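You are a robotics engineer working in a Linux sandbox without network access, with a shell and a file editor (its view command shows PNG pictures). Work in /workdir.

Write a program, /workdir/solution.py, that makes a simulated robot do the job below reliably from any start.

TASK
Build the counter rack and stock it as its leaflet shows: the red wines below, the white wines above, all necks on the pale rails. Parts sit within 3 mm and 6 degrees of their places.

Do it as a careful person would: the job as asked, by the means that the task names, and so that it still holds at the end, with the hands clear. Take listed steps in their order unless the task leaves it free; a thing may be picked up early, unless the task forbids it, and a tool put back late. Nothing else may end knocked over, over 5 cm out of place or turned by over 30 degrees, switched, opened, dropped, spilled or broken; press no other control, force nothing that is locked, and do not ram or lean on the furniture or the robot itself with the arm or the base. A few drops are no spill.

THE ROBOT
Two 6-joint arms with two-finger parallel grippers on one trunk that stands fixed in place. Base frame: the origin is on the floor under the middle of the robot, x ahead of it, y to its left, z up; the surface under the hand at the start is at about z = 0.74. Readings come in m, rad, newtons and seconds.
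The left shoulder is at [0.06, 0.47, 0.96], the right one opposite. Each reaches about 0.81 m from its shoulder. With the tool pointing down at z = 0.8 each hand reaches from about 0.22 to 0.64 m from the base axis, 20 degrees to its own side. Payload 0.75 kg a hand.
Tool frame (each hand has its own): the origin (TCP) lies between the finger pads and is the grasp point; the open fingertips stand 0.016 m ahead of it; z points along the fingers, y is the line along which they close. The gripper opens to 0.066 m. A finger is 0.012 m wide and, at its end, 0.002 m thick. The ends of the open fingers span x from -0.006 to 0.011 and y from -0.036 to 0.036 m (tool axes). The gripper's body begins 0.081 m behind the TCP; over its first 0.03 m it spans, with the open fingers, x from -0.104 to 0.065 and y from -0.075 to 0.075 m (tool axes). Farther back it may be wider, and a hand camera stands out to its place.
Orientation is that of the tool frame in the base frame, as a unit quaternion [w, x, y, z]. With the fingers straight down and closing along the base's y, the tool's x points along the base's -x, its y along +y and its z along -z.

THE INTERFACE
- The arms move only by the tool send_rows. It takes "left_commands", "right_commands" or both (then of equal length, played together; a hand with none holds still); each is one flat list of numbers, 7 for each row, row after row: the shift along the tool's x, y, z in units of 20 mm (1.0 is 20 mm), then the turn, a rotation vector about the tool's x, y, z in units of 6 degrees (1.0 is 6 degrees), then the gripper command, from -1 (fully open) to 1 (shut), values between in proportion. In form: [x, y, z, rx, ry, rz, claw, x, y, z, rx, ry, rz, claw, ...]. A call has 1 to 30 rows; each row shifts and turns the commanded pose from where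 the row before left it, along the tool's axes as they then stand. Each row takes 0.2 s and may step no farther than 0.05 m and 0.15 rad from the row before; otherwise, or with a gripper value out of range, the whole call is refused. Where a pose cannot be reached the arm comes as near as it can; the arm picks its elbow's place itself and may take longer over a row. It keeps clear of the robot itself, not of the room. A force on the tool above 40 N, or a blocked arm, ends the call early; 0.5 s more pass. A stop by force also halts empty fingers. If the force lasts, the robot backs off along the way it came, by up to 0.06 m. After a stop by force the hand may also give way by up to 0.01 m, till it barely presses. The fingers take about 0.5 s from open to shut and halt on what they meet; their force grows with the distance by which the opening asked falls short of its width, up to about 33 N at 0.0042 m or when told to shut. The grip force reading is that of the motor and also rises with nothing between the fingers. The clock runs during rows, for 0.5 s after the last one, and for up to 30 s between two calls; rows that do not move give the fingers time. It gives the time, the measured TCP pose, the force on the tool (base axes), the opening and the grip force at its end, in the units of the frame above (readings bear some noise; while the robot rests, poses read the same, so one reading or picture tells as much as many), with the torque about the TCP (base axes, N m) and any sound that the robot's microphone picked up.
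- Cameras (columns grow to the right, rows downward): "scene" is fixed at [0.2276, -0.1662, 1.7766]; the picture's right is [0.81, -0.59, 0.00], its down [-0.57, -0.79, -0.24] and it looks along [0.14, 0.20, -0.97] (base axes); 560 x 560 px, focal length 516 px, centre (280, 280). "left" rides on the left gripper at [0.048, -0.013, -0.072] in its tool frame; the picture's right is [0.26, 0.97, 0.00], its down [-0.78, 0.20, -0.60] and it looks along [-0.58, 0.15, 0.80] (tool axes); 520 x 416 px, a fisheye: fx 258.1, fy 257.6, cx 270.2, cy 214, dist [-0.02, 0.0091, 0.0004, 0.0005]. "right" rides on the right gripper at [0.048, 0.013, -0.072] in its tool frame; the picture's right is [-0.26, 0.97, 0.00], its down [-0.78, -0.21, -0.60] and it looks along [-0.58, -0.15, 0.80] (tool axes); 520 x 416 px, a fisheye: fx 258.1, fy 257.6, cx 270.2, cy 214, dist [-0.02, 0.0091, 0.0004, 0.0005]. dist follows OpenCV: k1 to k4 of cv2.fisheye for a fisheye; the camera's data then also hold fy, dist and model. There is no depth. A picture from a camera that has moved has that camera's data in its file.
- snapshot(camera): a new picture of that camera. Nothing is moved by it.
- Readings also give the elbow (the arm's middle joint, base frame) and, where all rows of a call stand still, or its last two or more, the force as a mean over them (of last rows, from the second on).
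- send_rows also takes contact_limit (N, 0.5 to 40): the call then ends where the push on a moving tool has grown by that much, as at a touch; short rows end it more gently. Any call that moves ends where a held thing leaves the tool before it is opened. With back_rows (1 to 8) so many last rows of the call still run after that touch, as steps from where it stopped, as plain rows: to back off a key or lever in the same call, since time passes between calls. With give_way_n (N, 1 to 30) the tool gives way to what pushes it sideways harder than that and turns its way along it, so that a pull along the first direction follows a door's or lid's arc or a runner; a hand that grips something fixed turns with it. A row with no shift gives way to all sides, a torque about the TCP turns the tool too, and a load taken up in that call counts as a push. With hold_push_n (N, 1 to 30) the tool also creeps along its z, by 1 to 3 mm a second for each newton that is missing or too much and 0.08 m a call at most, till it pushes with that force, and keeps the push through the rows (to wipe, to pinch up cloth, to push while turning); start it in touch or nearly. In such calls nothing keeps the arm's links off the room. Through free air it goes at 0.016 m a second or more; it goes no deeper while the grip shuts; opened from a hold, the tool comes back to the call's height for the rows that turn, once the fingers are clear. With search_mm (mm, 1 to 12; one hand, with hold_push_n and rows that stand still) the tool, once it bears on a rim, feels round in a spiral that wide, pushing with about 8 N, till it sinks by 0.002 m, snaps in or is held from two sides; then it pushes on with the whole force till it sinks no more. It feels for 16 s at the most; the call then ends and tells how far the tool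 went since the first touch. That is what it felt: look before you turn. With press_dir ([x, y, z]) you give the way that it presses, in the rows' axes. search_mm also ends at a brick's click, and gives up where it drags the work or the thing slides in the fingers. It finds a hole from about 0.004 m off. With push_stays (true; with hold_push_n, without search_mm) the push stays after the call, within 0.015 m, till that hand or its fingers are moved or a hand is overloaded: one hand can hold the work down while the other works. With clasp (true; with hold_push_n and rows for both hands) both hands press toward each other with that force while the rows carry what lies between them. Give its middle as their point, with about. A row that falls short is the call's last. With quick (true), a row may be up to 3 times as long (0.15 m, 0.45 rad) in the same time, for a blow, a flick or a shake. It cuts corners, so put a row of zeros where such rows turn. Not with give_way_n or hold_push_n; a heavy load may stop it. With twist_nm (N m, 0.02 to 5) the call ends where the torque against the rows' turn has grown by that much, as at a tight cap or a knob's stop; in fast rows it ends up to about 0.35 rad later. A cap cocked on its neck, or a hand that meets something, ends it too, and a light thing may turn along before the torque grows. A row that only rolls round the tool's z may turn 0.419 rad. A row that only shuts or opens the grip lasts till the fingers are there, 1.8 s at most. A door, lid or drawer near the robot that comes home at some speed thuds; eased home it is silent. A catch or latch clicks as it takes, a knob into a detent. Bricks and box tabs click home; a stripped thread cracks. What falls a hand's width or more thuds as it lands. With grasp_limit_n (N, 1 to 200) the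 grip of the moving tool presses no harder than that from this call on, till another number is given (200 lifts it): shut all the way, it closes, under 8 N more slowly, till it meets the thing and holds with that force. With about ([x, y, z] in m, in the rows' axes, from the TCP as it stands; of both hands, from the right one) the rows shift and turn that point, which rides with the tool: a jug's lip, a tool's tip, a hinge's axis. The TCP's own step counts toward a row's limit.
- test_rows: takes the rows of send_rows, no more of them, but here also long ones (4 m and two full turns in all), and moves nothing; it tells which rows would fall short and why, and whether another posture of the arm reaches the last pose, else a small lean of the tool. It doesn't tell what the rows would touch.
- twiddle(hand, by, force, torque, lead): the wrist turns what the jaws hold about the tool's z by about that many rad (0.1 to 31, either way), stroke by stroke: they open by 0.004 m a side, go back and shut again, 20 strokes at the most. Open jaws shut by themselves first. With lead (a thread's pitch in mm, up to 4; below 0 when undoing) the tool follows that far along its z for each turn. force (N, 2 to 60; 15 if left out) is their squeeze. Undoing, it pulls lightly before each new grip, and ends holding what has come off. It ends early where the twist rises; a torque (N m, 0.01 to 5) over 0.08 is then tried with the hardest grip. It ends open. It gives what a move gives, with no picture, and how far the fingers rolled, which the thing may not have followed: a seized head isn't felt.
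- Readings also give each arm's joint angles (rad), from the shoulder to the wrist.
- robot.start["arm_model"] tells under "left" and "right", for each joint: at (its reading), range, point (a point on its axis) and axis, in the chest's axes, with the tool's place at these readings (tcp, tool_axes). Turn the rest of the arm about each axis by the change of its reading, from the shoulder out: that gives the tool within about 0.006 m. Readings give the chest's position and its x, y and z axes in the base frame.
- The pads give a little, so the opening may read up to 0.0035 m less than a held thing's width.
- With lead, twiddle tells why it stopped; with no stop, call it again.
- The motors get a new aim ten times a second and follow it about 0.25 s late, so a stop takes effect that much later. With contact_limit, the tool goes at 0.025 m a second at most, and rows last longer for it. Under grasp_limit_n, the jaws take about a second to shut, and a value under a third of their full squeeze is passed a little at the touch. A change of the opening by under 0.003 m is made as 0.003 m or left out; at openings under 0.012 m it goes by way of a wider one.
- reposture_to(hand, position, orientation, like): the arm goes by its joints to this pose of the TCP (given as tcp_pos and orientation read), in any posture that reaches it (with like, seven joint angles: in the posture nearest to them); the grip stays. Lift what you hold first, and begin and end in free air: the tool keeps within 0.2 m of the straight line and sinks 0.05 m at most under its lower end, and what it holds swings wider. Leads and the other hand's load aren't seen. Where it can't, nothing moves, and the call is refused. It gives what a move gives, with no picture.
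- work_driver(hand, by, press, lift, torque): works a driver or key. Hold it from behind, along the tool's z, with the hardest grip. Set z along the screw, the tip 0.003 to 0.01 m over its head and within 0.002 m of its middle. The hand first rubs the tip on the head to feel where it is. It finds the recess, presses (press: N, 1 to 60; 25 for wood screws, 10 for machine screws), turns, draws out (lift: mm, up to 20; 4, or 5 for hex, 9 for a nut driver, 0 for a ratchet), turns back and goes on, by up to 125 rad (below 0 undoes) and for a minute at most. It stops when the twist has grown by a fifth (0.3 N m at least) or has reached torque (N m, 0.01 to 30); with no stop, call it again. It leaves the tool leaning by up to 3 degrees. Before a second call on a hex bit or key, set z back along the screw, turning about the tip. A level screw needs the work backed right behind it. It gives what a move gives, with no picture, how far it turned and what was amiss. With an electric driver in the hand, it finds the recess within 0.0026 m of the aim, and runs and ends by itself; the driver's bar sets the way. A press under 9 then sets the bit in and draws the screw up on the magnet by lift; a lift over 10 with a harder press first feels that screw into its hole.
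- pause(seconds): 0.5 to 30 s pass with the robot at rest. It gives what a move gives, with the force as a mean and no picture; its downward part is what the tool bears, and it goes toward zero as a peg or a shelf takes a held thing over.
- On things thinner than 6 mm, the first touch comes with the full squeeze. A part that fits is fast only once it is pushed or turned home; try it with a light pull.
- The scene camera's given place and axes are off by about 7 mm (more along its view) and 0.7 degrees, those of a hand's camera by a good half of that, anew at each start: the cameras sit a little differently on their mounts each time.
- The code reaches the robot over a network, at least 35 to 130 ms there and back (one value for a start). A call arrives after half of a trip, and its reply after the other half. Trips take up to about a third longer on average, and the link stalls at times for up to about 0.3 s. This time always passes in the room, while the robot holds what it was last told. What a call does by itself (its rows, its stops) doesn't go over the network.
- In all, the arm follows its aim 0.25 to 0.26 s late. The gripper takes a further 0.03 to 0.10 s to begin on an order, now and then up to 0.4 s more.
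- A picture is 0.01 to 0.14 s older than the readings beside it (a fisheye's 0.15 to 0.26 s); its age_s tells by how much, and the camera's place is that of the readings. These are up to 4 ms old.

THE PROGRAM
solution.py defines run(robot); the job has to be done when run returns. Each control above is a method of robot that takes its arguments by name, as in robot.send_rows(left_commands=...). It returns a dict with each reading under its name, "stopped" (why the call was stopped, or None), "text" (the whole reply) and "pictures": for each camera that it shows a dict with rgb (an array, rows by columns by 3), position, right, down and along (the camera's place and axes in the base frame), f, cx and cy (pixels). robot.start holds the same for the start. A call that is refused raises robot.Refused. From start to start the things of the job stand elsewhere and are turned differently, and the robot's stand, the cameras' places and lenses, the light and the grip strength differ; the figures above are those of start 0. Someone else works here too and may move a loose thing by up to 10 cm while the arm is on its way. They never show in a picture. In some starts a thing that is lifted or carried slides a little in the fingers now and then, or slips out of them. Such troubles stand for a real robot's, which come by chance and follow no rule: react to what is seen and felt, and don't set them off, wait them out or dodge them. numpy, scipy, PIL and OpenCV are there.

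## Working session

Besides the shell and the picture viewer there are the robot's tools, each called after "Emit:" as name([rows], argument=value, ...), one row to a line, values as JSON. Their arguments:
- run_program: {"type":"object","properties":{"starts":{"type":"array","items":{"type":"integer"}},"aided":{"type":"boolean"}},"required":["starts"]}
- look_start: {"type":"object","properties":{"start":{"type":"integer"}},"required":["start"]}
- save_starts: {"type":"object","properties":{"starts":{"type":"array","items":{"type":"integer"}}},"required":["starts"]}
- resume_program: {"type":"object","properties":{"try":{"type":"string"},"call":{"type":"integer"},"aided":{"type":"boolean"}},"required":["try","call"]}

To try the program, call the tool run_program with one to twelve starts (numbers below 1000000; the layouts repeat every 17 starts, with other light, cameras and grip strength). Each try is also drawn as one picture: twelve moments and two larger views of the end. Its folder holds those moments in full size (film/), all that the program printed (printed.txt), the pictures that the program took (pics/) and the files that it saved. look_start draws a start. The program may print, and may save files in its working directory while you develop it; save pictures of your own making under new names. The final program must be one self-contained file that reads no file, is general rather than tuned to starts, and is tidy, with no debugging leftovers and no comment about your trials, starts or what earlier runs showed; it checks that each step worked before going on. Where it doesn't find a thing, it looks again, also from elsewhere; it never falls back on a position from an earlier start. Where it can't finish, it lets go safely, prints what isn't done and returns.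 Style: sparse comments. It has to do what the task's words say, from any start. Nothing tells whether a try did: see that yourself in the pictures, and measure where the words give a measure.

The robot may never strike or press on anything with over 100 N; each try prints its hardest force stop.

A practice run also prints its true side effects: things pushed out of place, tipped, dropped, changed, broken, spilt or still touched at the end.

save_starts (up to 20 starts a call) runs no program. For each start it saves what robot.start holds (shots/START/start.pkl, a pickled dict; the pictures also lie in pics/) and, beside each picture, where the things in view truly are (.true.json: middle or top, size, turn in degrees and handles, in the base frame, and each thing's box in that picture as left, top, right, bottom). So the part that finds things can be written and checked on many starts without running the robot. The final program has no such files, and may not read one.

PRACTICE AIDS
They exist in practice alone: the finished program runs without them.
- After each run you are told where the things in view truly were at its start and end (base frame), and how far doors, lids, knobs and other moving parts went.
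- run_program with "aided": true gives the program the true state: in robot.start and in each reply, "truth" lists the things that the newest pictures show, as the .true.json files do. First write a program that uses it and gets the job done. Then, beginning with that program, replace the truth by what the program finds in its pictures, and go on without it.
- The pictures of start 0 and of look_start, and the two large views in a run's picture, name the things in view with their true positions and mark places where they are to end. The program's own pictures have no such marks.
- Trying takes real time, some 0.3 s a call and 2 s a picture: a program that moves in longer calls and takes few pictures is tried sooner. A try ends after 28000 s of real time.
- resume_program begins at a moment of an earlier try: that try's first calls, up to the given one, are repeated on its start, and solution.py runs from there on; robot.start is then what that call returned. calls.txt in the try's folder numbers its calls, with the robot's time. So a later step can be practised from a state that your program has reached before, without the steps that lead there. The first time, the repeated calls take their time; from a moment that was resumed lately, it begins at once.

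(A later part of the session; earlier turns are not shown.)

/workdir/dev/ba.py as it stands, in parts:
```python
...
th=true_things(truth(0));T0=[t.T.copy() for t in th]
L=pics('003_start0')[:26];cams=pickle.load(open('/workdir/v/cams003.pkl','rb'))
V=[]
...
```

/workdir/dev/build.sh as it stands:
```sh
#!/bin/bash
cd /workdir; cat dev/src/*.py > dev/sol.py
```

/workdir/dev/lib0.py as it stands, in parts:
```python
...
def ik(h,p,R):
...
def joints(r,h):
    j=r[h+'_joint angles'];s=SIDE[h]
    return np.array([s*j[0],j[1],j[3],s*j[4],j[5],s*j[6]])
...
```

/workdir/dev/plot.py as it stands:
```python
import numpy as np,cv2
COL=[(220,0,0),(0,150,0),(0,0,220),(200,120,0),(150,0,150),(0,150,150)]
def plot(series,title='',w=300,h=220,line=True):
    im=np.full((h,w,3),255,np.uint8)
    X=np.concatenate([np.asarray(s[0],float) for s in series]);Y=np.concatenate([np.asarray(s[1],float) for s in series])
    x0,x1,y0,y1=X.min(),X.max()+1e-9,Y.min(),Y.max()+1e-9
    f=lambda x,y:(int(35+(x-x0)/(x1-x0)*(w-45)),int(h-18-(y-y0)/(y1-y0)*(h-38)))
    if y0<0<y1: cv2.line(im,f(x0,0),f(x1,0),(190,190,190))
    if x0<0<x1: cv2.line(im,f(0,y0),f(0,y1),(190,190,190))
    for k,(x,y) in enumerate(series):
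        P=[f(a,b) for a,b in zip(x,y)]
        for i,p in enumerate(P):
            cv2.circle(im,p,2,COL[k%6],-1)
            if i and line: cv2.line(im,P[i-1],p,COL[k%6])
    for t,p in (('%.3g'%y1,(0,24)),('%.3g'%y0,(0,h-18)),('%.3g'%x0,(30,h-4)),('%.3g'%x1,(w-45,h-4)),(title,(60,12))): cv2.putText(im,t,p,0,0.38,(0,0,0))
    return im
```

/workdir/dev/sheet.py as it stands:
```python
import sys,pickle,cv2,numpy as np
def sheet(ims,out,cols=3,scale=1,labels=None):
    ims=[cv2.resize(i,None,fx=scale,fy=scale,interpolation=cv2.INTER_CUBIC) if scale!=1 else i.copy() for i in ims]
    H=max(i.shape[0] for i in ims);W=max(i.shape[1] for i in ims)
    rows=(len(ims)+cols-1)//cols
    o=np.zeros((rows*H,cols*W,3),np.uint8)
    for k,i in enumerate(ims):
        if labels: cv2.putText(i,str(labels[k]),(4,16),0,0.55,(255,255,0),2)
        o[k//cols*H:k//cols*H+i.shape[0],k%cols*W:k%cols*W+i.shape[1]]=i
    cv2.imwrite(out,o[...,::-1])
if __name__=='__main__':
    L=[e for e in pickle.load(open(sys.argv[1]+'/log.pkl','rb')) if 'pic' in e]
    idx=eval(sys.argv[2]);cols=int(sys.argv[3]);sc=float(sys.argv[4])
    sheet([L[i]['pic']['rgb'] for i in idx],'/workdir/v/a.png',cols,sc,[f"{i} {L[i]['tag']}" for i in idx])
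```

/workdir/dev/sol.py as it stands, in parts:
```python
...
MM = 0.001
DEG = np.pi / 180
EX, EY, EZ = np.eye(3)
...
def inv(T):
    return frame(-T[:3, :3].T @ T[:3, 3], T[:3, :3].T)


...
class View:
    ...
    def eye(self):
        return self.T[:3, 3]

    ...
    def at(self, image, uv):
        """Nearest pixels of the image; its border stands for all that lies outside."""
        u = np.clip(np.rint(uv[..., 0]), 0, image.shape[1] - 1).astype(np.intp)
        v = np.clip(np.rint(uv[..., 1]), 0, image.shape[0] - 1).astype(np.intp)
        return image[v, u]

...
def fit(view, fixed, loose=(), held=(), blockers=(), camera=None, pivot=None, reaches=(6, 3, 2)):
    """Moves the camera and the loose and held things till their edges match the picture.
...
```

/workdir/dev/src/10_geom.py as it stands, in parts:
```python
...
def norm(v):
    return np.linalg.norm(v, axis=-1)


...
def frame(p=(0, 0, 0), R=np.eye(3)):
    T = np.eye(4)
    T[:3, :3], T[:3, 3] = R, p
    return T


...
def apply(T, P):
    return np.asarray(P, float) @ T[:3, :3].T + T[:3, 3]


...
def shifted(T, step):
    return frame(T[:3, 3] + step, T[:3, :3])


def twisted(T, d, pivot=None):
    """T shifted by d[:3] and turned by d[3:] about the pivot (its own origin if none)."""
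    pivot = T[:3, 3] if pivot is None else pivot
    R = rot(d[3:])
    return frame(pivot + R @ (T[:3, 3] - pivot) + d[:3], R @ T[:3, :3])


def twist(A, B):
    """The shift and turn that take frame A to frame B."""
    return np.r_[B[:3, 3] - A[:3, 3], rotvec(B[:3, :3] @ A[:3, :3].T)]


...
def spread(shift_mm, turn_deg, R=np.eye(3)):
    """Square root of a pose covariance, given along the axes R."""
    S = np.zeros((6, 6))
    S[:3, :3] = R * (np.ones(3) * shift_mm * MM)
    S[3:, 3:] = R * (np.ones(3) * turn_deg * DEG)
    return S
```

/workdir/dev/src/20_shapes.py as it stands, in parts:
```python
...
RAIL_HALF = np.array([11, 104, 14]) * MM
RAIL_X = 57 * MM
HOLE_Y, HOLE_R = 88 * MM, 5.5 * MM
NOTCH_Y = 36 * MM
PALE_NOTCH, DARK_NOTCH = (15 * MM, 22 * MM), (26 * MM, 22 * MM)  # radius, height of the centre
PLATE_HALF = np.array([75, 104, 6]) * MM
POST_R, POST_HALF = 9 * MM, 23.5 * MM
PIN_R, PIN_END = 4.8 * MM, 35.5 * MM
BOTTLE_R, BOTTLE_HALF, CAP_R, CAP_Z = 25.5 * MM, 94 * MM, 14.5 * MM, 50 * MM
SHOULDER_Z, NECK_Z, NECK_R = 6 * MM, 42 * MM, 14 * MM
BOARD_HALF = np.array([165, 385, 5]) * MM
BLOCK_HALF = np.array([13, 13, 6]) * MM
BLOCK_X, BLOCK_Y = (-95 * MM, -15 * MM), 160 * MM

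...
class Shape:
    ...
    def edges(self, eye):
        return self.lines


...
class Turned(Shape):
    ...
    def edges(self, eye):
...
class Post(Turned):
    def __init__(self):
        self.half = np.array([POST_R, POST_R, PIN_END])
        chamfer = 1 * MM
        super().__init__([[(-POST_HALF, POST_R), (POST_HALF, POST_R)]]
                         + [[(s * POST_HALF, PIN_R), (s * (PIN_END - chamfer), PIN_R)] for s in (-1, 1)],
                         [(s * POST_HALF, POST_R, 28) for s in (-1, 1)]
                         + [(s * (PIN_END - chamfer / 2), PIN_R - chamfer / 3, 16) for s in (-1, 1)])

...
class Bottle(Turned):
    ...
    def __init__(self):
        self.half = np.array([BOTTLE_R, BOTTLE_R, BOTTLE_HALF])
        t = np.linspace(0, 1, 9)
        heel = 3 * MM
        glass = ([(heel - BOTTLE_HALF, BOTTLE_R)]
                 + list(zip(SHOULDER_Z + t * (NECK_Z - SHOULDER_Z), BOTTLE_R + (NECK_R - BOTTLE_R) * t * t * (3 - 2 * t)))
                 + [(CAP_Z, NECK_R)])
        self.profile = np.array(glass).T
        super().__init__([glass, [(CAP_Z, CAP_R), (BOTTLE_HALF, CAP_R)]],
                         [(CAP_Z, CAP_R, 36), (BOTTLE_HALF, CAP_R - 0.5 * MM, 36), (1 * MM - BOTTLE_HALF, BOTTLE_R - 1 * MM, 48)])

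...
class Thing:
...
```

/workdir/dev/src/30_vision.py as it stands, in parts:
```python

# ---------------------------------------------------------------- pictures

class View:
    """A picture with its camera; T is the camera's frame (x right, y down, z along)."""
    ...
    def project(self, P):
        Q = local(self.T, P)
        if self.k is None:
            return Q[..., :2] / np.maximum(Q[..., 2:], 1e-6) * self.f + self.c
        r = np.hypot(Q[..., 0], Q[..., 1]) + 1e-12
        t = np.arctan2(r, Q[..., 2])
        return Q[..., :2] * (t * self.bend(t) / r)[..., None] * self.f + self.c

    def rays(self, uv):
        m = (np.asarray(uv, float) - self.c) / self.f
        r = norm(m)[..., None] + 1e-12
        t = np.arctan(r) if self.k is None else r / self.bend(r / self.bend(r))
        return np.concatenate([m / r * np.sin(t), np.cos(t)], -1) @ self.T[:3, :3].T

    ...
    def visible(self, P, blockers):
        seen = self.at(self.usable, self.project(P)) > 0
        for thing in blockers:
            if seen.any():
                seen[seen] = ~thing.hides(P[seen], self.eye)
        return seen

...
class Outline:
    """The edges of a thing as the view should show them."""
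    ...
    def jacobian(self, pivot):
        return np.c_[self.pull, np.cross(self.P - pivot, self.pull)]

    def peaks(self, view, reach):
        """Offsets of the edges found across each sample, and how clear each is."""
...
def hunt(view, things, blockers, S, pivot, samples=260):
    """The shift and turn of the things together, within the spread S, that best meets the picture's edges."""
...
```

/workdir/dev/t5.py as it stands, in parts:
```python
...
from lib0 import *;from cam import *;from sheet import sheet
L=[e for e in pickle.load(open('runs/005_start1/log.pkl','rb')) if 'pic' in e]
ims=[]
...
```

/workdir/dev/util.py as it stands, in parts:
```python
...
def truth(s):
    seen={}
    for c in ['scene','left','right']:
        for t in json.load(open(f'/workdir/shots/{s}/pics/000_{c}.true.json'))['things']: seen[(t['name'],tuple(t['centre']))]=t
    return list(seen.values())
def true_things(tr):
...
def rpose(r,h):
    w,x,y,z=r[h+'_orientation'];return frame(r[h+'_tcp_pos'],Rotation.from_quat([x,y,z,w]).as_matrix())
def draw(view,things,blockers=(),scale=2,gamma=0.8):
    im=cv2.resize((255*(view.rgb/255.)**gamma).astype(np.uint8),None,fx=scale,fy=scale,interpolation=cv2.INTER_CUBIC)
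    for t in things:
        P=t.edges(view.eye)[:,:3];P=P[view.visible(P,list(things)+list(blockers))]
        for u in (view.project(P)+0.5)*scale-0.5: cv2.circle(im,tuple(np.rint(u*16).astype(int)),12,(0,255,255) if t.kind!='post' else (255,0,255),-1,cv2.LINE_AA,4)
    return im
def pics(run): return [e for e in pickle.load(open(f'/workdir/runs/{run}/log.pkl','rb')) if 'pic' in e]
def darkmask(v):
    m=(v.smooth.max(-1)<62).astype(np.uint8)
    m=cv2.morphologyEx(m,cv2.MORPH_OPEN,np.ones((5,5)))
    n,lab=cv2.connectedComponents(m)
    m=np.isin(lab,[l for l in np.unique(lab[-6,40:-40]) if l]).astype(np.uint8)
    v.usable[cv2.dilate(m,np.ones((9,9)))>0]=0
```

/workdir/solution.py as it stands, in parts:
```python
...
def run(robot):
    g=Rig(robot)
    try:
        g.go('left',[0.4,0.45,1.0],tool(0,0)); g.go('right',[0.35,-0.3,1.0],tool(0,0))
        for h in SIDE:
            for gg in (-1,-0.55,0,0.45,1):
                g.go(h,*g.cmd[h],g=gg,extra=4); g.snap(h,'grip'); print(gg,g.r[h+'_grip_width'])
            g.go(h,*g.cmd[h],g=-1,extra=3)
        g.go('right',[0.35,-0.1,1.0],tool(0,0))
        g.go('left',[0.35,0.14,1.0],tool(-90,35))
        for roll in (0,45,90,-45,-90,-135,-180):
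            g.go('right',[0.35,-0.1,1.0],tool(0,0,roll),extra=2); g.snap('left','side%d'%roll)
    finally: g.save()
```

View /workdir/v/a.png

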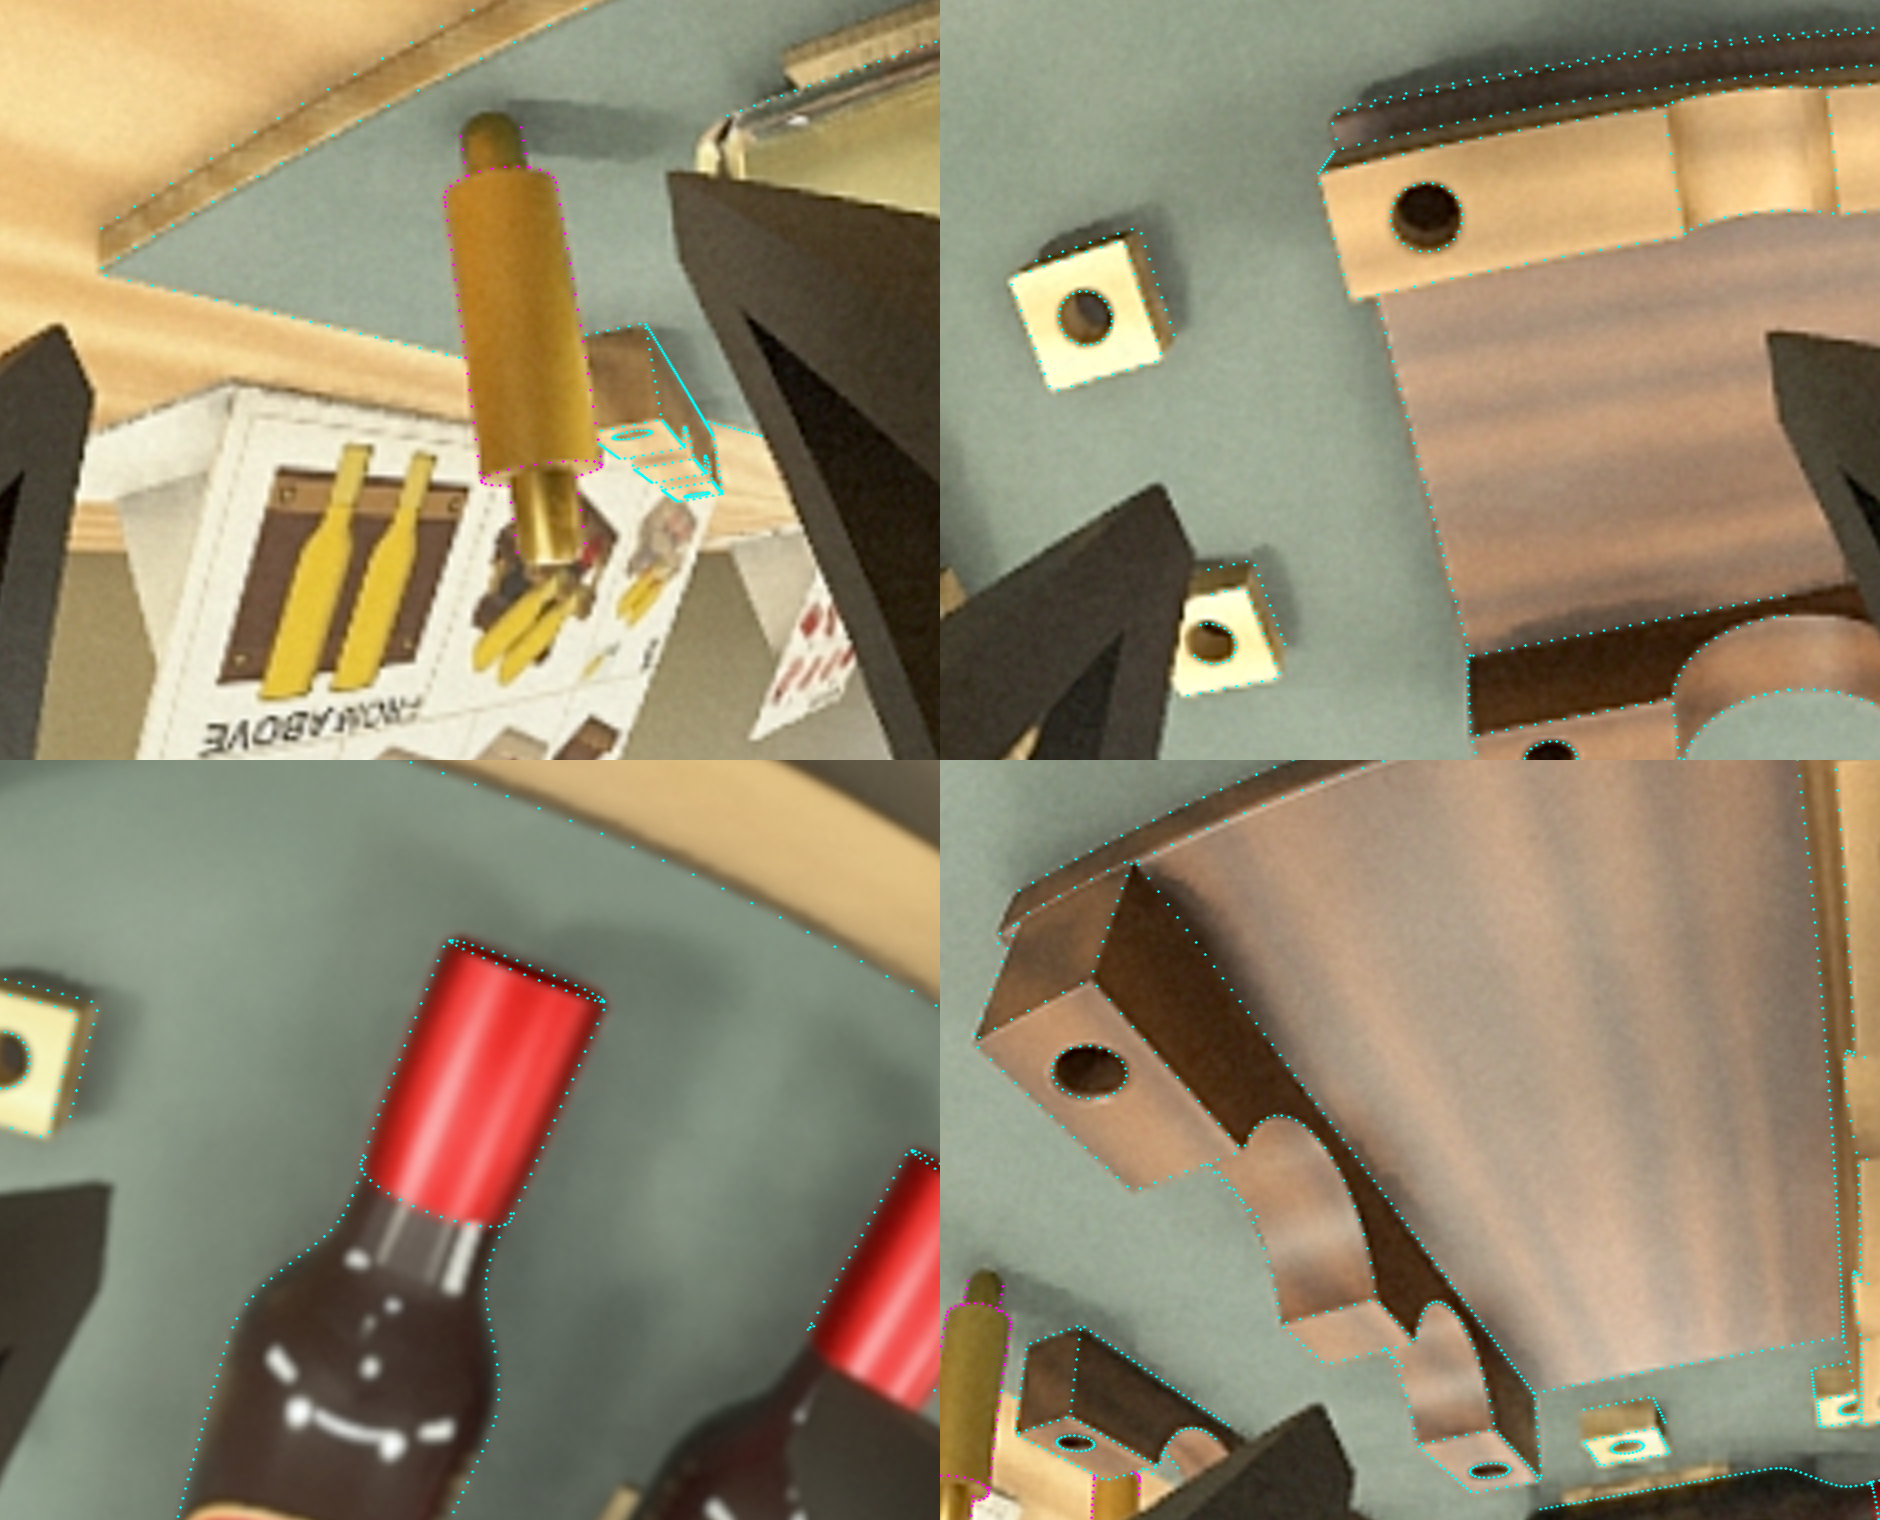

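```bash
cd /workdir/dev; cat > t7.py <<'EOF'
from util import *
L=pics('003_start0');v=View(L[16]['pic'])
# corners of the drawn base (px in the 1.7x sheet)
c=np.array([[1290,427],[1472,375],[1506,516],[1326,549]],float);c[:,0]-=884;c=(c+.5)/1.7-.5
def nrm(uv): d=v.rays(uv)@v.T[:3,:3];return d[:,:2]/d[:,2:]
dst=np.array([[-104,-75],[104,-75],[104,75],[-104,75]],float)
H=cv2.getPerspectiveTransform(dst.astype(np.float32),nrm(c).astype(np.float32))
res=0.22
X,Y=np.meshgrid(np.arange(-130,130,res),np.arange(-120,120,res))
Q=np.stack([X,Y,X*0+1],-1)@H.T;Q/=Q[...,2:]
uv=v.project(apply(v.T,Q)).astype(np.float32)
o=cv2.remap(v.rgb,uv[...,0],uv[...,1],cv2.INTER_CUBIC)
for y in range(-110,111,10):
    for x in (-115,0,115): cv2.line(o,(int((x+127)/res),int((y+120)/res)),(int((x+133)/res),int((y+120)/res)),(255,0,0))
    cv2.putText(o,str(y),(0,int((y+120)/res)),0,0.5,(0,0,255))
cv2.imwrite('/workdir/v/a.png',o[...,::-1])
g=o.astype(float)
for x in (-36,36,-70,70,-89,89):
    col=g[:,int((x+130-3)/res):int((x+130+3)/res)].mean(1);d=norm(np.gradient(cv2.GaussianBlur(col,(1,0),0,sigmaY=2),axis=0))
    pk=[i for i in range(1,len(d)-1) if d[i]>d[i-1] and d[i]>=d[i+1] and d[i]>2.0]
    print(x,[(round(i*res-120,1),round(d[i],1)) for i in pk])
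EOF
python3 t7.py | sed 's/np.float64//g'
```

```text
-36 [(-117.6, (16.0)), (-106.1, (5.9)), (-103.7, (6.9)), (-96.5, (15.5)), (-92.3, (5.8)), (-55.8, (9.9)), (-53.1, (7.7)), (88.3, (8.5)), (91.9, (13.0)), (105.7, (19.4)), (111.0, (11.4)), (113.9, (3.9)), (117.2, (3.3))]
36 [(-117.8, (14.7)), (-114.3, (2.1)), (-106.8, (7.7)), (-104.6, (7.0)), (-97.1, (14.6)), (-93.2, (7.5)), (-56.6, (5.7)), (-53.3, (7.3)), (87.5, (8.2)), (91.4, (13.5)), (104.0, (11.8)), (113.6, (2.5))]
-70 [(-116.7, (16.7)), (-113.4, (2.3)), (-106.1, (6.3)), (-103.7, (6.5)), (-75.1, (18.3)), (-68.3, (5.4)), (-47.0, (8.0)), (71.8, (3.0)), (74.9, (19.5)), (105.9, (14.0)), (110.3, (3.5)), (117.8, (4.0))]
70 [(-118.5, (22.2)), (-106.8, (9.1)), (-104.4, (12.1)), (-80.2, (2.3)), (-76.9, (21.5)), (-73.6, (3.1)), (-69.4, (5.6)), (-48.5, (8.1)), (45.4, (2.7)), (70.1, (3.7)), (73.2, (22.8)), (77.1, (2.2)), (104.4, (23.9)), (108.6, (16.7)), (112.8, (2.8)), (116.5, (2.6)), (118.7, (2.4))]
-89 [(-117.4, (18.9)), (-113.0, (2.0)), (-105.7, (3.4)), (-102.8, (5.8)), (-75.6, (22.2)), (-67.9, (7.6)), (-64.3, (6.7)), (-60.2, (6.8)), (-55.8, (6.8)), (-50.9, (8.4)), (-47.6, (6.6)), (49.8, (2.9)), (53.6, (7.1)), (60.4, (9.2)), (63.9, (3.3)), (67.4, (2.0)), (71.4, (3.6)), (74.9, (18.2)), (79.1, (2.2)), (105.7, (26.5)), (108.8, (22.0)), (112.1, (5.9)), (115.4, (24.7)), (118.9, (13.9))]
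89 [(-118.7, (16.1)), (-114.9, (2.1)), (-107.2, (9.6)), (-105.0, (10.2)), (-76.7, (24.2)), (-74.0, (3.5)), (-69.2, (7.9)), (-65.4, (8.3)), (-61.3, (5.8)), (-56.6, (5.2)), (-52.0, (7.0)), (-49.2, (8.9)), (48.3, (3.3)), (52.7, (8.7)), (58.4, (8.0)), (61.9, (4.0)), (65.5, (3.3)), (69.9, (2.0)), (73.2, (18.4)), (103.7, (12.2)), (106.6, (9.3)), (110.8, (2.7)), (112.8, (3.2)), (115.0, (3.6))]
```

View /workdir/v/a.png

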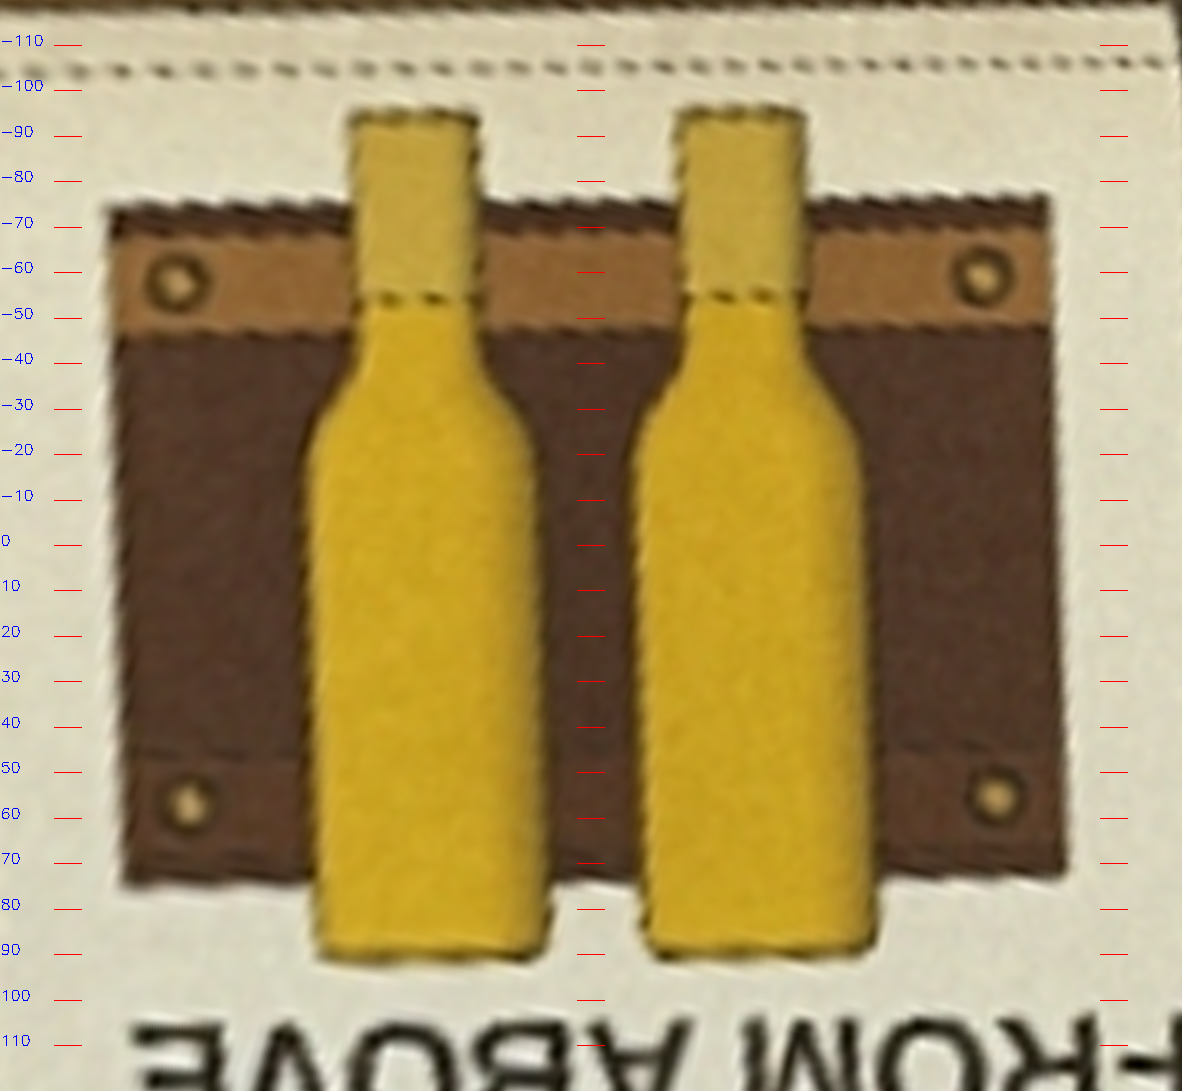

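```bash
cd /workdir/dev; python3 - <<'EOF'
import re
s=open('src/20_shapes.py').read()
s=s.replace("RAIL_X = 57 * MM","RAIL_X = 57.5 * MM").replace("HOLE_Y, HOLE_R = 88 * MM, 5.5 * MM","HOLE_Y, HOLE_R = 89 * MM, 5.65 * MM")
s=s.replace("(15 * MM, 22 * MM), (26 * MM, 22 * MM)","(14.7 * MM, 19.7 * MM), (26.6 * MM, 20 * MM)")
s=s.replace("POST_R, POST_HALF = 9 * MM, 23.5 * MM","POST_R, POST_HALF = 8.9 * MM, 22.5 * MM").replace("PIN_R, PIN_END = 4.8 * MM","PIN_R, PIN_END = 4.95 * MM")
s=s.replace("25.5 * MM, 94 * MM, 14.5 * MM, 50 * MM","25.6 * MM, 93.6 * MM, 13.6 * MM, 51.9 * MM").replace("6 * MM, 42 * MM, 14 * MM","13 * MM, 44.4 * MM, 13 * MM")
s=s.replace("(-95 * MM, -15 * MM)","(-90 * MM, -10 * MM)").replace("[165, 385, 5]","[164.5, 384.8, 4.7]").replace("[13, 13, 6]","[12.8, 12.8, 5.9]").replace("[75, 104, 6]","[75, 103.4, 6]")
s=s.replace("(s * (PIN_END - chamfer / 2), PIN_R - chamfer / 3, 16)","(s * PIN_END, PIN_R - chamfer, 16)")
s=s.replace("(1 * MM - BOTTLE_HALF, BOTTLE_R - 1 * MM, 48)","(-BOTTLE_HALF, BOTTLE_R - 2.5 * MM, 48)").replace("(BOTTLE_HALF, CAP_R - 0.5 * MM, 36)","(BOTTLE_HALF, CAP_R - 0.8 * MM, 36)")
s=s.replace("[(CAP_Z, CAP_R), (BOTTLE_HALF, CAP_R)]],","[(CAP_Z, CAP_R), (BOTTLE_HALF - 1 * MM, CAP_R)]],")
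open('src/20_shapes.py','w').write(s)
EOF
./build.sh
cat > bafinger.py <<'EOF'
from util import *
def mount(h):
    s=1 if h=='right' else -1
    u,_,v=np.linalg.svd(np.array([[-0.256*s,0.967,0],[-0.776,-0.205*s,-0.597],[-0.577,-0.153*s,0.802]]).T)
    return frame([0.0476,0.0125*s,-0.0727],u@v)
class F(Shape):
    half=np.zeros(3)
    def __init__(s,g,w):
        rows=[]
        for k,sg in enumerate((1,-1)):
            xa,ya,xa1,ya1,xb,yb,xb1,yb1,yt,zt=g[10*k:10*k+10]
            Y=lambda y:sg*(w/2+y)
            def seg(a,b,n,dark):
                a=np.array(a);b=np.array(b);P=a+(np.arange(n)[:,None]+.5)/n*(b-a);return np.c_[P,np.tile((b-a)/n,(n,1)),np.tile(dark,(n,1))]
            rows+=[seg((xa,Y(ya),.015),(xa1,Y(ya1),-.012),24,-EX),seg((xb,Y(yb),.015),(xb1,Y(yb1),-.040),44,EX),seg((xa-.001,Y(yt),zt),(xb+.001,Y(yt),zt),8,-EZ)]
        s.lines=np.vstack(rows)
g=np.array([6,2,16,14,-6,0,-22,6,0,16]*2)*MM;g0=g.copy()
items=[];groups=[]
for s in range(17):
    d=pickle.load(open(f'/workdir/shots/{s}/start.pkl','rb'))
    for h in ('left','right'): items.append((View(d['pictures'][h]),d[h+'_grip_width'],(s,h)))
for run,s in (('005_start1',1),('005_start5',5),('003_start0',0)):
    for e in pics(run):
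        if e['tag']=='grip' and 0.03<e['r'][e['h']+'_grip_width']<0.06: items.append((View(e['pic']),e['r'][e['h']+'_grip_width'],(s,e['h'])))
keys=sorted({k for _,_,k in items});T={k:mount(k[1]) for k in keys}
def relocate():
  for v,w,k in items[:34]:
    v.T=mount(k[1]);t=Thing('f',np.eye(4),F(g,w));S=spread(3,0.3)
    d=hunt(v,[t],[],S,v.eye);v.T=twisted(v.T,-d)
    fit(v,[t],camera=S,reaches=(8,5,3));T[k]=v.T
ng=20;n=ng+6*len(keys)
for it,(reach,width) in enumerate([(12,6),(12,5),(10,4),(8,3),(8,3),(6,2),(6,2),(4,1.5),(4,1),(3,1),(3,.8),(3,.8),(3,.8)]):
    if it in (0,3,6): relocate()
    H=np.zeros((n,n));b=np.zeros(n);tot=cnt=0
    for v,w,k in items:
        v.T=T[k];t=Thing('f',np.eye(4),F(g,w));E=t.edges(v.eye);seen=v.visible(E[:,:3],[])
        o=Outline(v,t,seen);off,cl=o.peaks(v,reach)
        odds=cl*np.exp(-.5*(off/width)**2);s=odds.sum(1);aim=(odds*off).sum(1)/(s+1e-9);W=o.weight*s/(s+.12)*(1 if w>0.06 else 4)
        J=np.zeros((len(W),n))
        for j in range(ng):
            x=g.copy();x[j]+=1e-6;J[:,j]=((F(x,w).lines[seen,:3]-E[seen,:3])*o.pull).sum(1)/1e-6
        i=ng+6*keys.index(k);J[:,i:i+6]=-o.jacobian(v.eye)
        H+=(J*W[:,None]).T@J;b+=(J*W[:,None]).T@aim;tot+=(W*aim**2).sum();cnt+=W.sum()
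    sig=np.r_[np.ones(ng)*5*MM,np.tile([2.5*MM]*3+[.3*DEG]*3,len(keys))]
    cur=np.r_[g-g0,np.concatenate([twist(mount(k[1]),T[k]) for k in keys])]
    d=np.linalg.solve(H+np.diag(sig**-2),b-cur/sig**2);g=g+d[:ng]
    for i,k in enumerate(keys): T[k]=twisted(T[k],d[ng+6*i:ng+6*i+6])
    print(it,round(np.sqrt(tot/cnt),3),int(cnt),end='; ')
print();print((g.reshape(2,10)*1000).round(2))
for h in ('left','right'):
    D=np.array([twist(mount(h),T[k])*np.r_[[1000]*3,[1/DEG]*3] for k in keys if k[1]==h]);print(h,D.mean(0).round(2),D.std(0).round(2),np.abs(D).max(0).round(1))
ims=[]
for i in (0,3,14,21,36,37):
    v,w,k=items[i];v.T=T[k];ims.append(draw(v,[Thing('f',np.eye(4),F(g,w))],scale=2,gamma=.6)[200:,150:900])
sheet(ims,'/workdir/v/a.png',3,0.85)
pickle.dump(T,open('/workdir/v/mounts.pkl','wb'))
EOF
python3 bafinger.py
```

```text
0 2.779 9356; 1 1.368 8936; 2 0.94 9160; 3 0.923 9126; 4 0.695 9076; 5 0.562 8992; 6 0.718 8884; 7 0.43 8886; 8 0.359 8747; 9 0.347 8736; 10 0.32 8670; 11 0.315 8678; 12 0.315 8676; 
[[  8.14   2.79  13.41  15.18  -1.15  -0.6  -21.52   5.12  -0.56  14.87]
 [  9.62  -0.31  15.05  11.82   0.03   0.52 -20.26   6.21   0.86  14.52]]
left [-0.69 -0.52  1.   -0.1  -0.02  0.03] [3.29 1.84 4.25 0.23 0.15 0.26] [6.  4.5 8.8 0.4 0.3 0.6]
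right [ 0.47  0.48 -0.88  0.02  0.01  0.03] [4.02 2.23 4.47 0.18 0.12 0.36] [7.5 5.9 9.  0.6 0.3 0.8]
```

View /workdir/v/a.png

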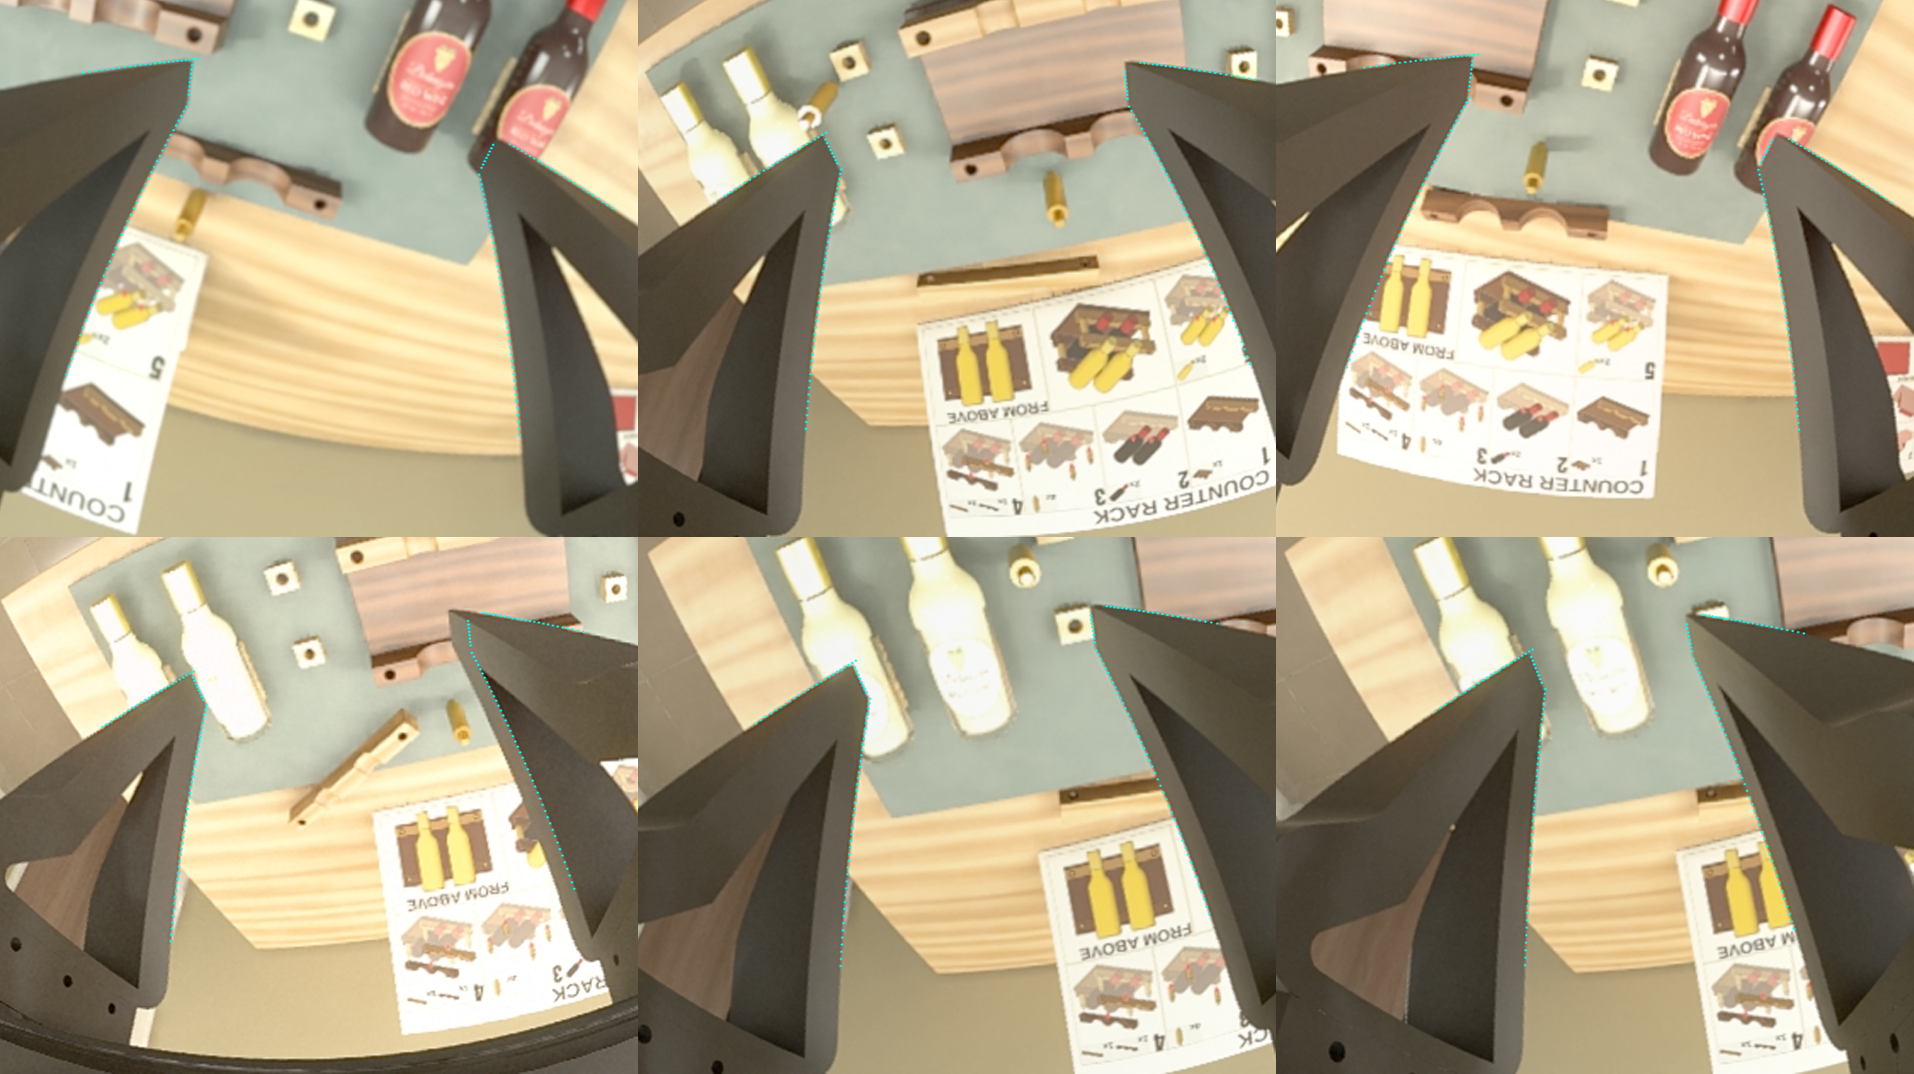

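```bash
cd /workdir/dev; python3 - <<'EOF'
s=open('bafinger.py').read()
s=s.replace("g[10*k:10*k+10]","g").replace("np.array([6,2,16,14,-6,0,-22,6,0,16]*2)","np.array([8.9,1.3,14.2,13.5,-0.6,0,-20.9,5.7,0,16])").replace("ng=20","ng=10").replace("g.reshape(2,10)","g")
s=s.replace("""    d=hunt(v,[t],[],S,v.eye);v.T=twisted(v.T,-d)
    fit(v,[t],camera=S,reaches=(8,5,3));T[k]=v.T""","""    o=Outline(v,t,np.ones(len(t.shape.lines),bool));grey=np.log(cv2.GaussianBlur(v.smooth.mean(-1),(0,0),1.5)+15)
    G=np.array(list(itertools.product(np.arange(-12,12.1,1.2),np.arange(-8.4,8.5,1.2),np.arange(-14.4,14.5,1.2))))*MM
    uv=v.project(o.P[::2]-G[:,None]);side=(o.normal*o.sign[:,None])[::2]*3.5
    sc=np.clip(v.at(grey,uv-side)-v.at(grey,uv+side),-.3,0.6).mean(1);v.T=shifted(v.T,G[sc.argmax()])
    q,_=fit(v,[t],camera=spread(3,0.25),reaches=(4,3,2));T[k]=v.T;print('%.2f/%.2f'%(sc.max(),q[t][0]),end=' ')""")
s=s.replace("if it in (0,3,6)","if it in (0,)").replace("[(12,6),(12,5),(10,4),(8,3),(8,3),(6,2),(6,2),","[(6,2),(6,2),").replace("np.tile([2.5*MM]*3+[.3*DEG]*3,len(keys))]","np.tile([3.5*MM]*3+[.3*DEG]*3,len(keys))];sig[9]=0.3*MM")
open('bafinger.py','w').write(s)
EOF
python3 bafinger.py
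cat > t8.py <<'EOF'
from util import *
import lib0
from plot import plot
Ms=pickle.load(open('/workdir/v/mounts.pkl','rb'))
out=[]
for run,s in (('003_start0',0),('004_start0',0),('004_start12',12)):
  th=true_things(truth(s));last={}
  for i,e in enumerate(pics(run)):
    h=e['h']
    if h=='scene' or e['tag']=='grip': continue
    v=View(e['pic']);darkmask(v);Tr=rpose(e['r'],h);piv=Tr[:3,3];S=spread(6,3)
    if run[:3]=='004' and h in last: v.T=last[h]@Tr@Ms[s,h]
    else:
        v.T=Tr@Ms[s,h];d=hunt(v,th,[],S,piv);v.T=twisted(v.T,-d,piv)
    q,C=fit(v,th,camera=S,pivot=piv,reaches=(6,4,3,2))
    Tt=v.T@inv(Ms[s,h]);last[h]=Tt@inv(Tr)
    out.append(dict(run=run,h=h,tag=e['tag'],q=lib0.joints(e['r'],h),qc=lib0.ik(h,*e['cmd']),Tr=Tr,Tt=Tt,C=C[0],Q=sum(a*b for a,b in q.values())/sum(b for a,b in q.values())))
pickle.dump(out,open('/workdir/v/err.pkl','wb'))
ims=[]
for run in ('004_start0','004_start12'):
  for h in ('right','left'):
    L=[o for o in out if o['run']==run and o['h']==h]
    dq=np.array([lib0.ik(h,o['Tt'][:3,3],o['Tt'][:3,:3])-lib0.ik(h,o['Tr'][:3,3],o['Tr'][:3,:3]) for o in L])*1000
    D=np.array([twist(o['Tr'],o['Tt']) for o in L])*np.r_[[1000]*3,[1/DEG]*3]
    print(run,h,'mean',D.mean(0).round(2),'std',D.std(0).round(2),'rand std',D[41+10:].std(0).round(2),'dq',dq.mean(0).round(),'sig',(np.sqrt(np.diag(L[0]['C']))*np.r_[[1000]*3,[1/DEG]*3]).round(2))
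    for j in range(6): ims.append(plot([(np.arange(len(L)),D[:,j])],f'{run} {h} d{j}',w=300,h=170))
sheet(ims,'/workdir/v/a.png',6)
for o in out:
    if o['run'][:3]=='003' and o['Q']>0.5:
        h=o['h'];a=lib0.ik(h,o['Tt'][:3,3],o['Tt'][:3,:3]);print(h[0],o['q'].round(1),((a-o['q'])*1000).round(),(twist(o['Tr'],o['Tt'])*np.r_[[1000]*3,[1/DEG]*3]).round(1))
EOF
python3 t8.py
```

```text
0.57/0.89 0.59/0.91 0.57/0.89 0.58/0.87 0.53/0.82 0.59/0.91 0.47/0.76 0.48/0.73 0.50/0.75 0.56/0.85 0.56/0.85 0.57/0.86 0.55/0.86 0.56/0.83 0.53/0.82 0.54/0.84 0.58/0.85 0.57/0.88 0.57/0.86 0.59/0.87 0.52/0.82 0.57/0.88 0.52/0.80 0.51/0.76 0.50/0.81 0.57/0.81 0.48/0.74 0.56/0.85 0.55/0.86 0.55/0.80 0.52/0.85 0.56/0.84 0.59/0.89 0.55/0.85 0 0.522 8962; 1 0.362 9016; 2 0.303 9011; 3 0.224 8976; 4 0.216 8960; 5 0.188 8935; 6 0.187 8927; 7 0.186 8926; 
[  8.95   2.65  14.38  14.51  -1.01   0.1  -21.02   5.68   0.12  15.75]
left [-0.59 -0.07  2.39 -0.07 -0.02 -0.12] [3.42 1.61 5.25 0.18 0.13 0.28] [ 5.9  3.5 10.1  0.3  0.3  0.7]
right [ 0.6   1.46 -0.42 -0.04  0.03 -0.03] [4.   2.58 5.4  0.18 0.14 0.31] [7.3 6.7 8.4 0.5 0.4 1.1]
004_start0 right mean [-2.56 -0.98  1.32  2.1   2.12  4.08] std [1.65 1.04 1.   0.38 0.43 0.25] rand std [2.55 1.57 1.44 0.36 0.56 0.38] dq [ -22.  -19.   25.   72.  -25. -122.] sig [0.12 0.14 0.12 0.04 0.05 0.03]
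004_start0 left mean [-0.46  2.91 -0.85 -2.88  2.34  5.84] std [1.14 1.09 0.88 0.21 0.44 0.27] rand std [1.77 1.62 1.13 0.25 0.42 0.34] dq [ 17. -11.  20. -46. -23. -67.] sig [0.12 0.13 0.16 0.04 0.05 0.03]
004_start12 right mean [-1.36  6.01  1.09  1.04 -1.08 -0.1 ] std [1.2  0.75 1.1  0.17 0.17 0.19] rand std [1.83 1.21 1.34 0.24 0.23 0.32] dq [ 12.  -3.   3. -11. -24.  21.] sig [0.12 0.15 0.12 0.04 0.05 0.03]
004_start12 left mean [ 1.76 -0.81 -1.46  1.02 -0.83  0.48] std [0.69 0.64 0.7  0.14 0.14 0.13] rand std [0.99 0.92 0.93 0.19 0.17 0.19] dq [ -9.  11. -12.  39.  12. -39.] sig [0.11 0.13 0.13 0.04 0.05 0.03]
r [0.9 0.5 1.4 0.  1.3 0.9] [ -25.  -18.   24.   74.  -23. -127.] [-2.5  0.3  2.4  3.4  2.3  4.6]
r [1.  0.5 1.5 0.  1.1 0.9] [ -24.  -18.   23.   74.  -24. -124.] [-2.2  0.4  2.2  3.1  2.2  4. ]
r [0.8 0.7 1.2 0.  1.3 0.8] [ -24.  -21.   33.   75.  -30. -126.] [-1.6 -0.2  2.   3.6  1.9  4.4]
r [ 0.9  0.7  1.2 -0.   1.   0. ] [ -24.  -20.   29.   75.  -30. -125.] [-0.1 -1.1  3.1  2.5  1.   4.2]
r [ 0.9  0.5  1.6  0.1  0.8 -0.2] [ -24.  -16.   22.   80.  -24. -130.] [ 1.3 -1.3  4.2  2.1  0.2  3.5]
r [ 0.8  0.4  1.9  0.8  0.6 -1.4] [ -24.  -13.   15.   87.  -12. -140.] [ 7.5 -1.9  7.3  2.7 -2.6  1.4]
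r [ 1.1  0.5  1.7 -0.2  0.6  1.3] [ -19.  -16.   18.   66.  -17. -115.] [ 0.9 -3.   2.6  0.4  0.5  3.1]
r [0.7 0.1 2.1 0.  0.9 0.7] [ -27.  -13.   13.   75.  -13. -130.] [-2.2  1.9  1.9  3.3  1.4  3.5]
r [0.5 0.2 2.  0.  1.  0.5] [ -30.  -12.   14.   75.  -18. -133.] [-0.7  1.4  1.1  3.7  0.7  3.5]
r [0.2 0.2 1.9 0.  1.  0.2] [ -33.  -10.   19.   79.  -28. -138.] [ 0.2  0.6 -0.5  3.9 -0.6  3.6]
r [0.2 0.3 2.  0.  0.6 0. ] [ -32.   -9.   13.   88.  -24. -147.] [ 1.3 -3.4  0.9  1.8 -1.   3.1]
r [-0.2  0.3  2.1  1.1  0.8 -2.1] [ -32.    2.    4.   83.    1. -142.] [ 8.8 -8.9  4.5  0.2 -4.8  0.6]
r [-0.2  0.4  2.1  1.2  0.7 -2.3] [ -29.    1.    2.   75.    2. -132.] [  8.7 -10.    4.3  -0.3  -4.5   0.4]
r [-0.2  0.2  2.1  1.   0.8 -1.9] [ -36.    4.    6.   90.    2. -149.] [ 8.6 -8.3  5.2  0.7 -5.   0.8]
r [ 0.6  0.8  0.9 -0.1  1.3  1. ] [ -26.  -24.   41.   70.  -36. -122.] [-1.5 -1.5  0.   2.9  1.7  5. ]
r [ 0.7  0.7  1.3 -0.4  1.   1.3] [ -28.  -15.   20.   79.  -20. -125.] [-1.9 -4.7 -2.   1.2  3.2  3.6]
r [ 0.7  0.7  1.3  0.1  0.6 -0.2] [ -24.  -17.   27.   84.  -28. -134.] [ 3.3 -4.6  4.7  1.5 -1.   3.1]
r [-0.1 -0.4  2.   0.   1.5 -0.1] [ -44.   -7.    0.   75.   -6. -140.] [ 1.9  4.4  1.8  4.2 -1.9  5.4]
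l [-0.9  0.5  1.4  0.   1.3 -0.9] [ 17. -17.  28. -49. -27. -62.] [-2.4  0.9 -0.3 -2.4  1.7  5.3]
l [-0.9  0.5  1.5  0.   0.9 -0.1] [ 17. -12.  21. -51. -22. -62.] [-0.   2.2  0.2 -2.7  2.5  5.6]
l [-0.7  0.1  2.1 -0.   0.9 -0.7] [ 19. -11.  15. -49. -16. -61.] [-1.9 -0.3  0.2 -2.1  1.1  6.2]
l [-0.5  0.2  2.  -0.   1.  -0.5] [ 22. -11.  17. -51. -20. -62.] [-1.5  0.2  0.4 -2.5  0.6  6.3]
l [-0.7  0.7  1.1  0.1  1.2 -0.7] [ 17. -19.  35. -49. -31. -64.] [-1.5  1.8 -1.1 -3.3  1.2  5.1]
l [-0.8  0.6  1.4  0.4  0.8 -1. ] [ 14. -14.  26. -40. -24. -77.] [-2.5  3.8 -1.9 -3.8  1.2  5.3]
l [-0.5  0.2  2.1 -0.7  0.7  1.5] [ 18.  -9.  12. -54. -12. -61.] [ 4.3  1.2  3.6 -1.9  2.5  6.5]
l [ 0.1 -0.4  2.  -0.   1.5  0.1] [ 46.  -1.  -3. -61.  -5. -34.] [ 1.8 -0.8  1.2 -3.5 -0.9  4.7]
```

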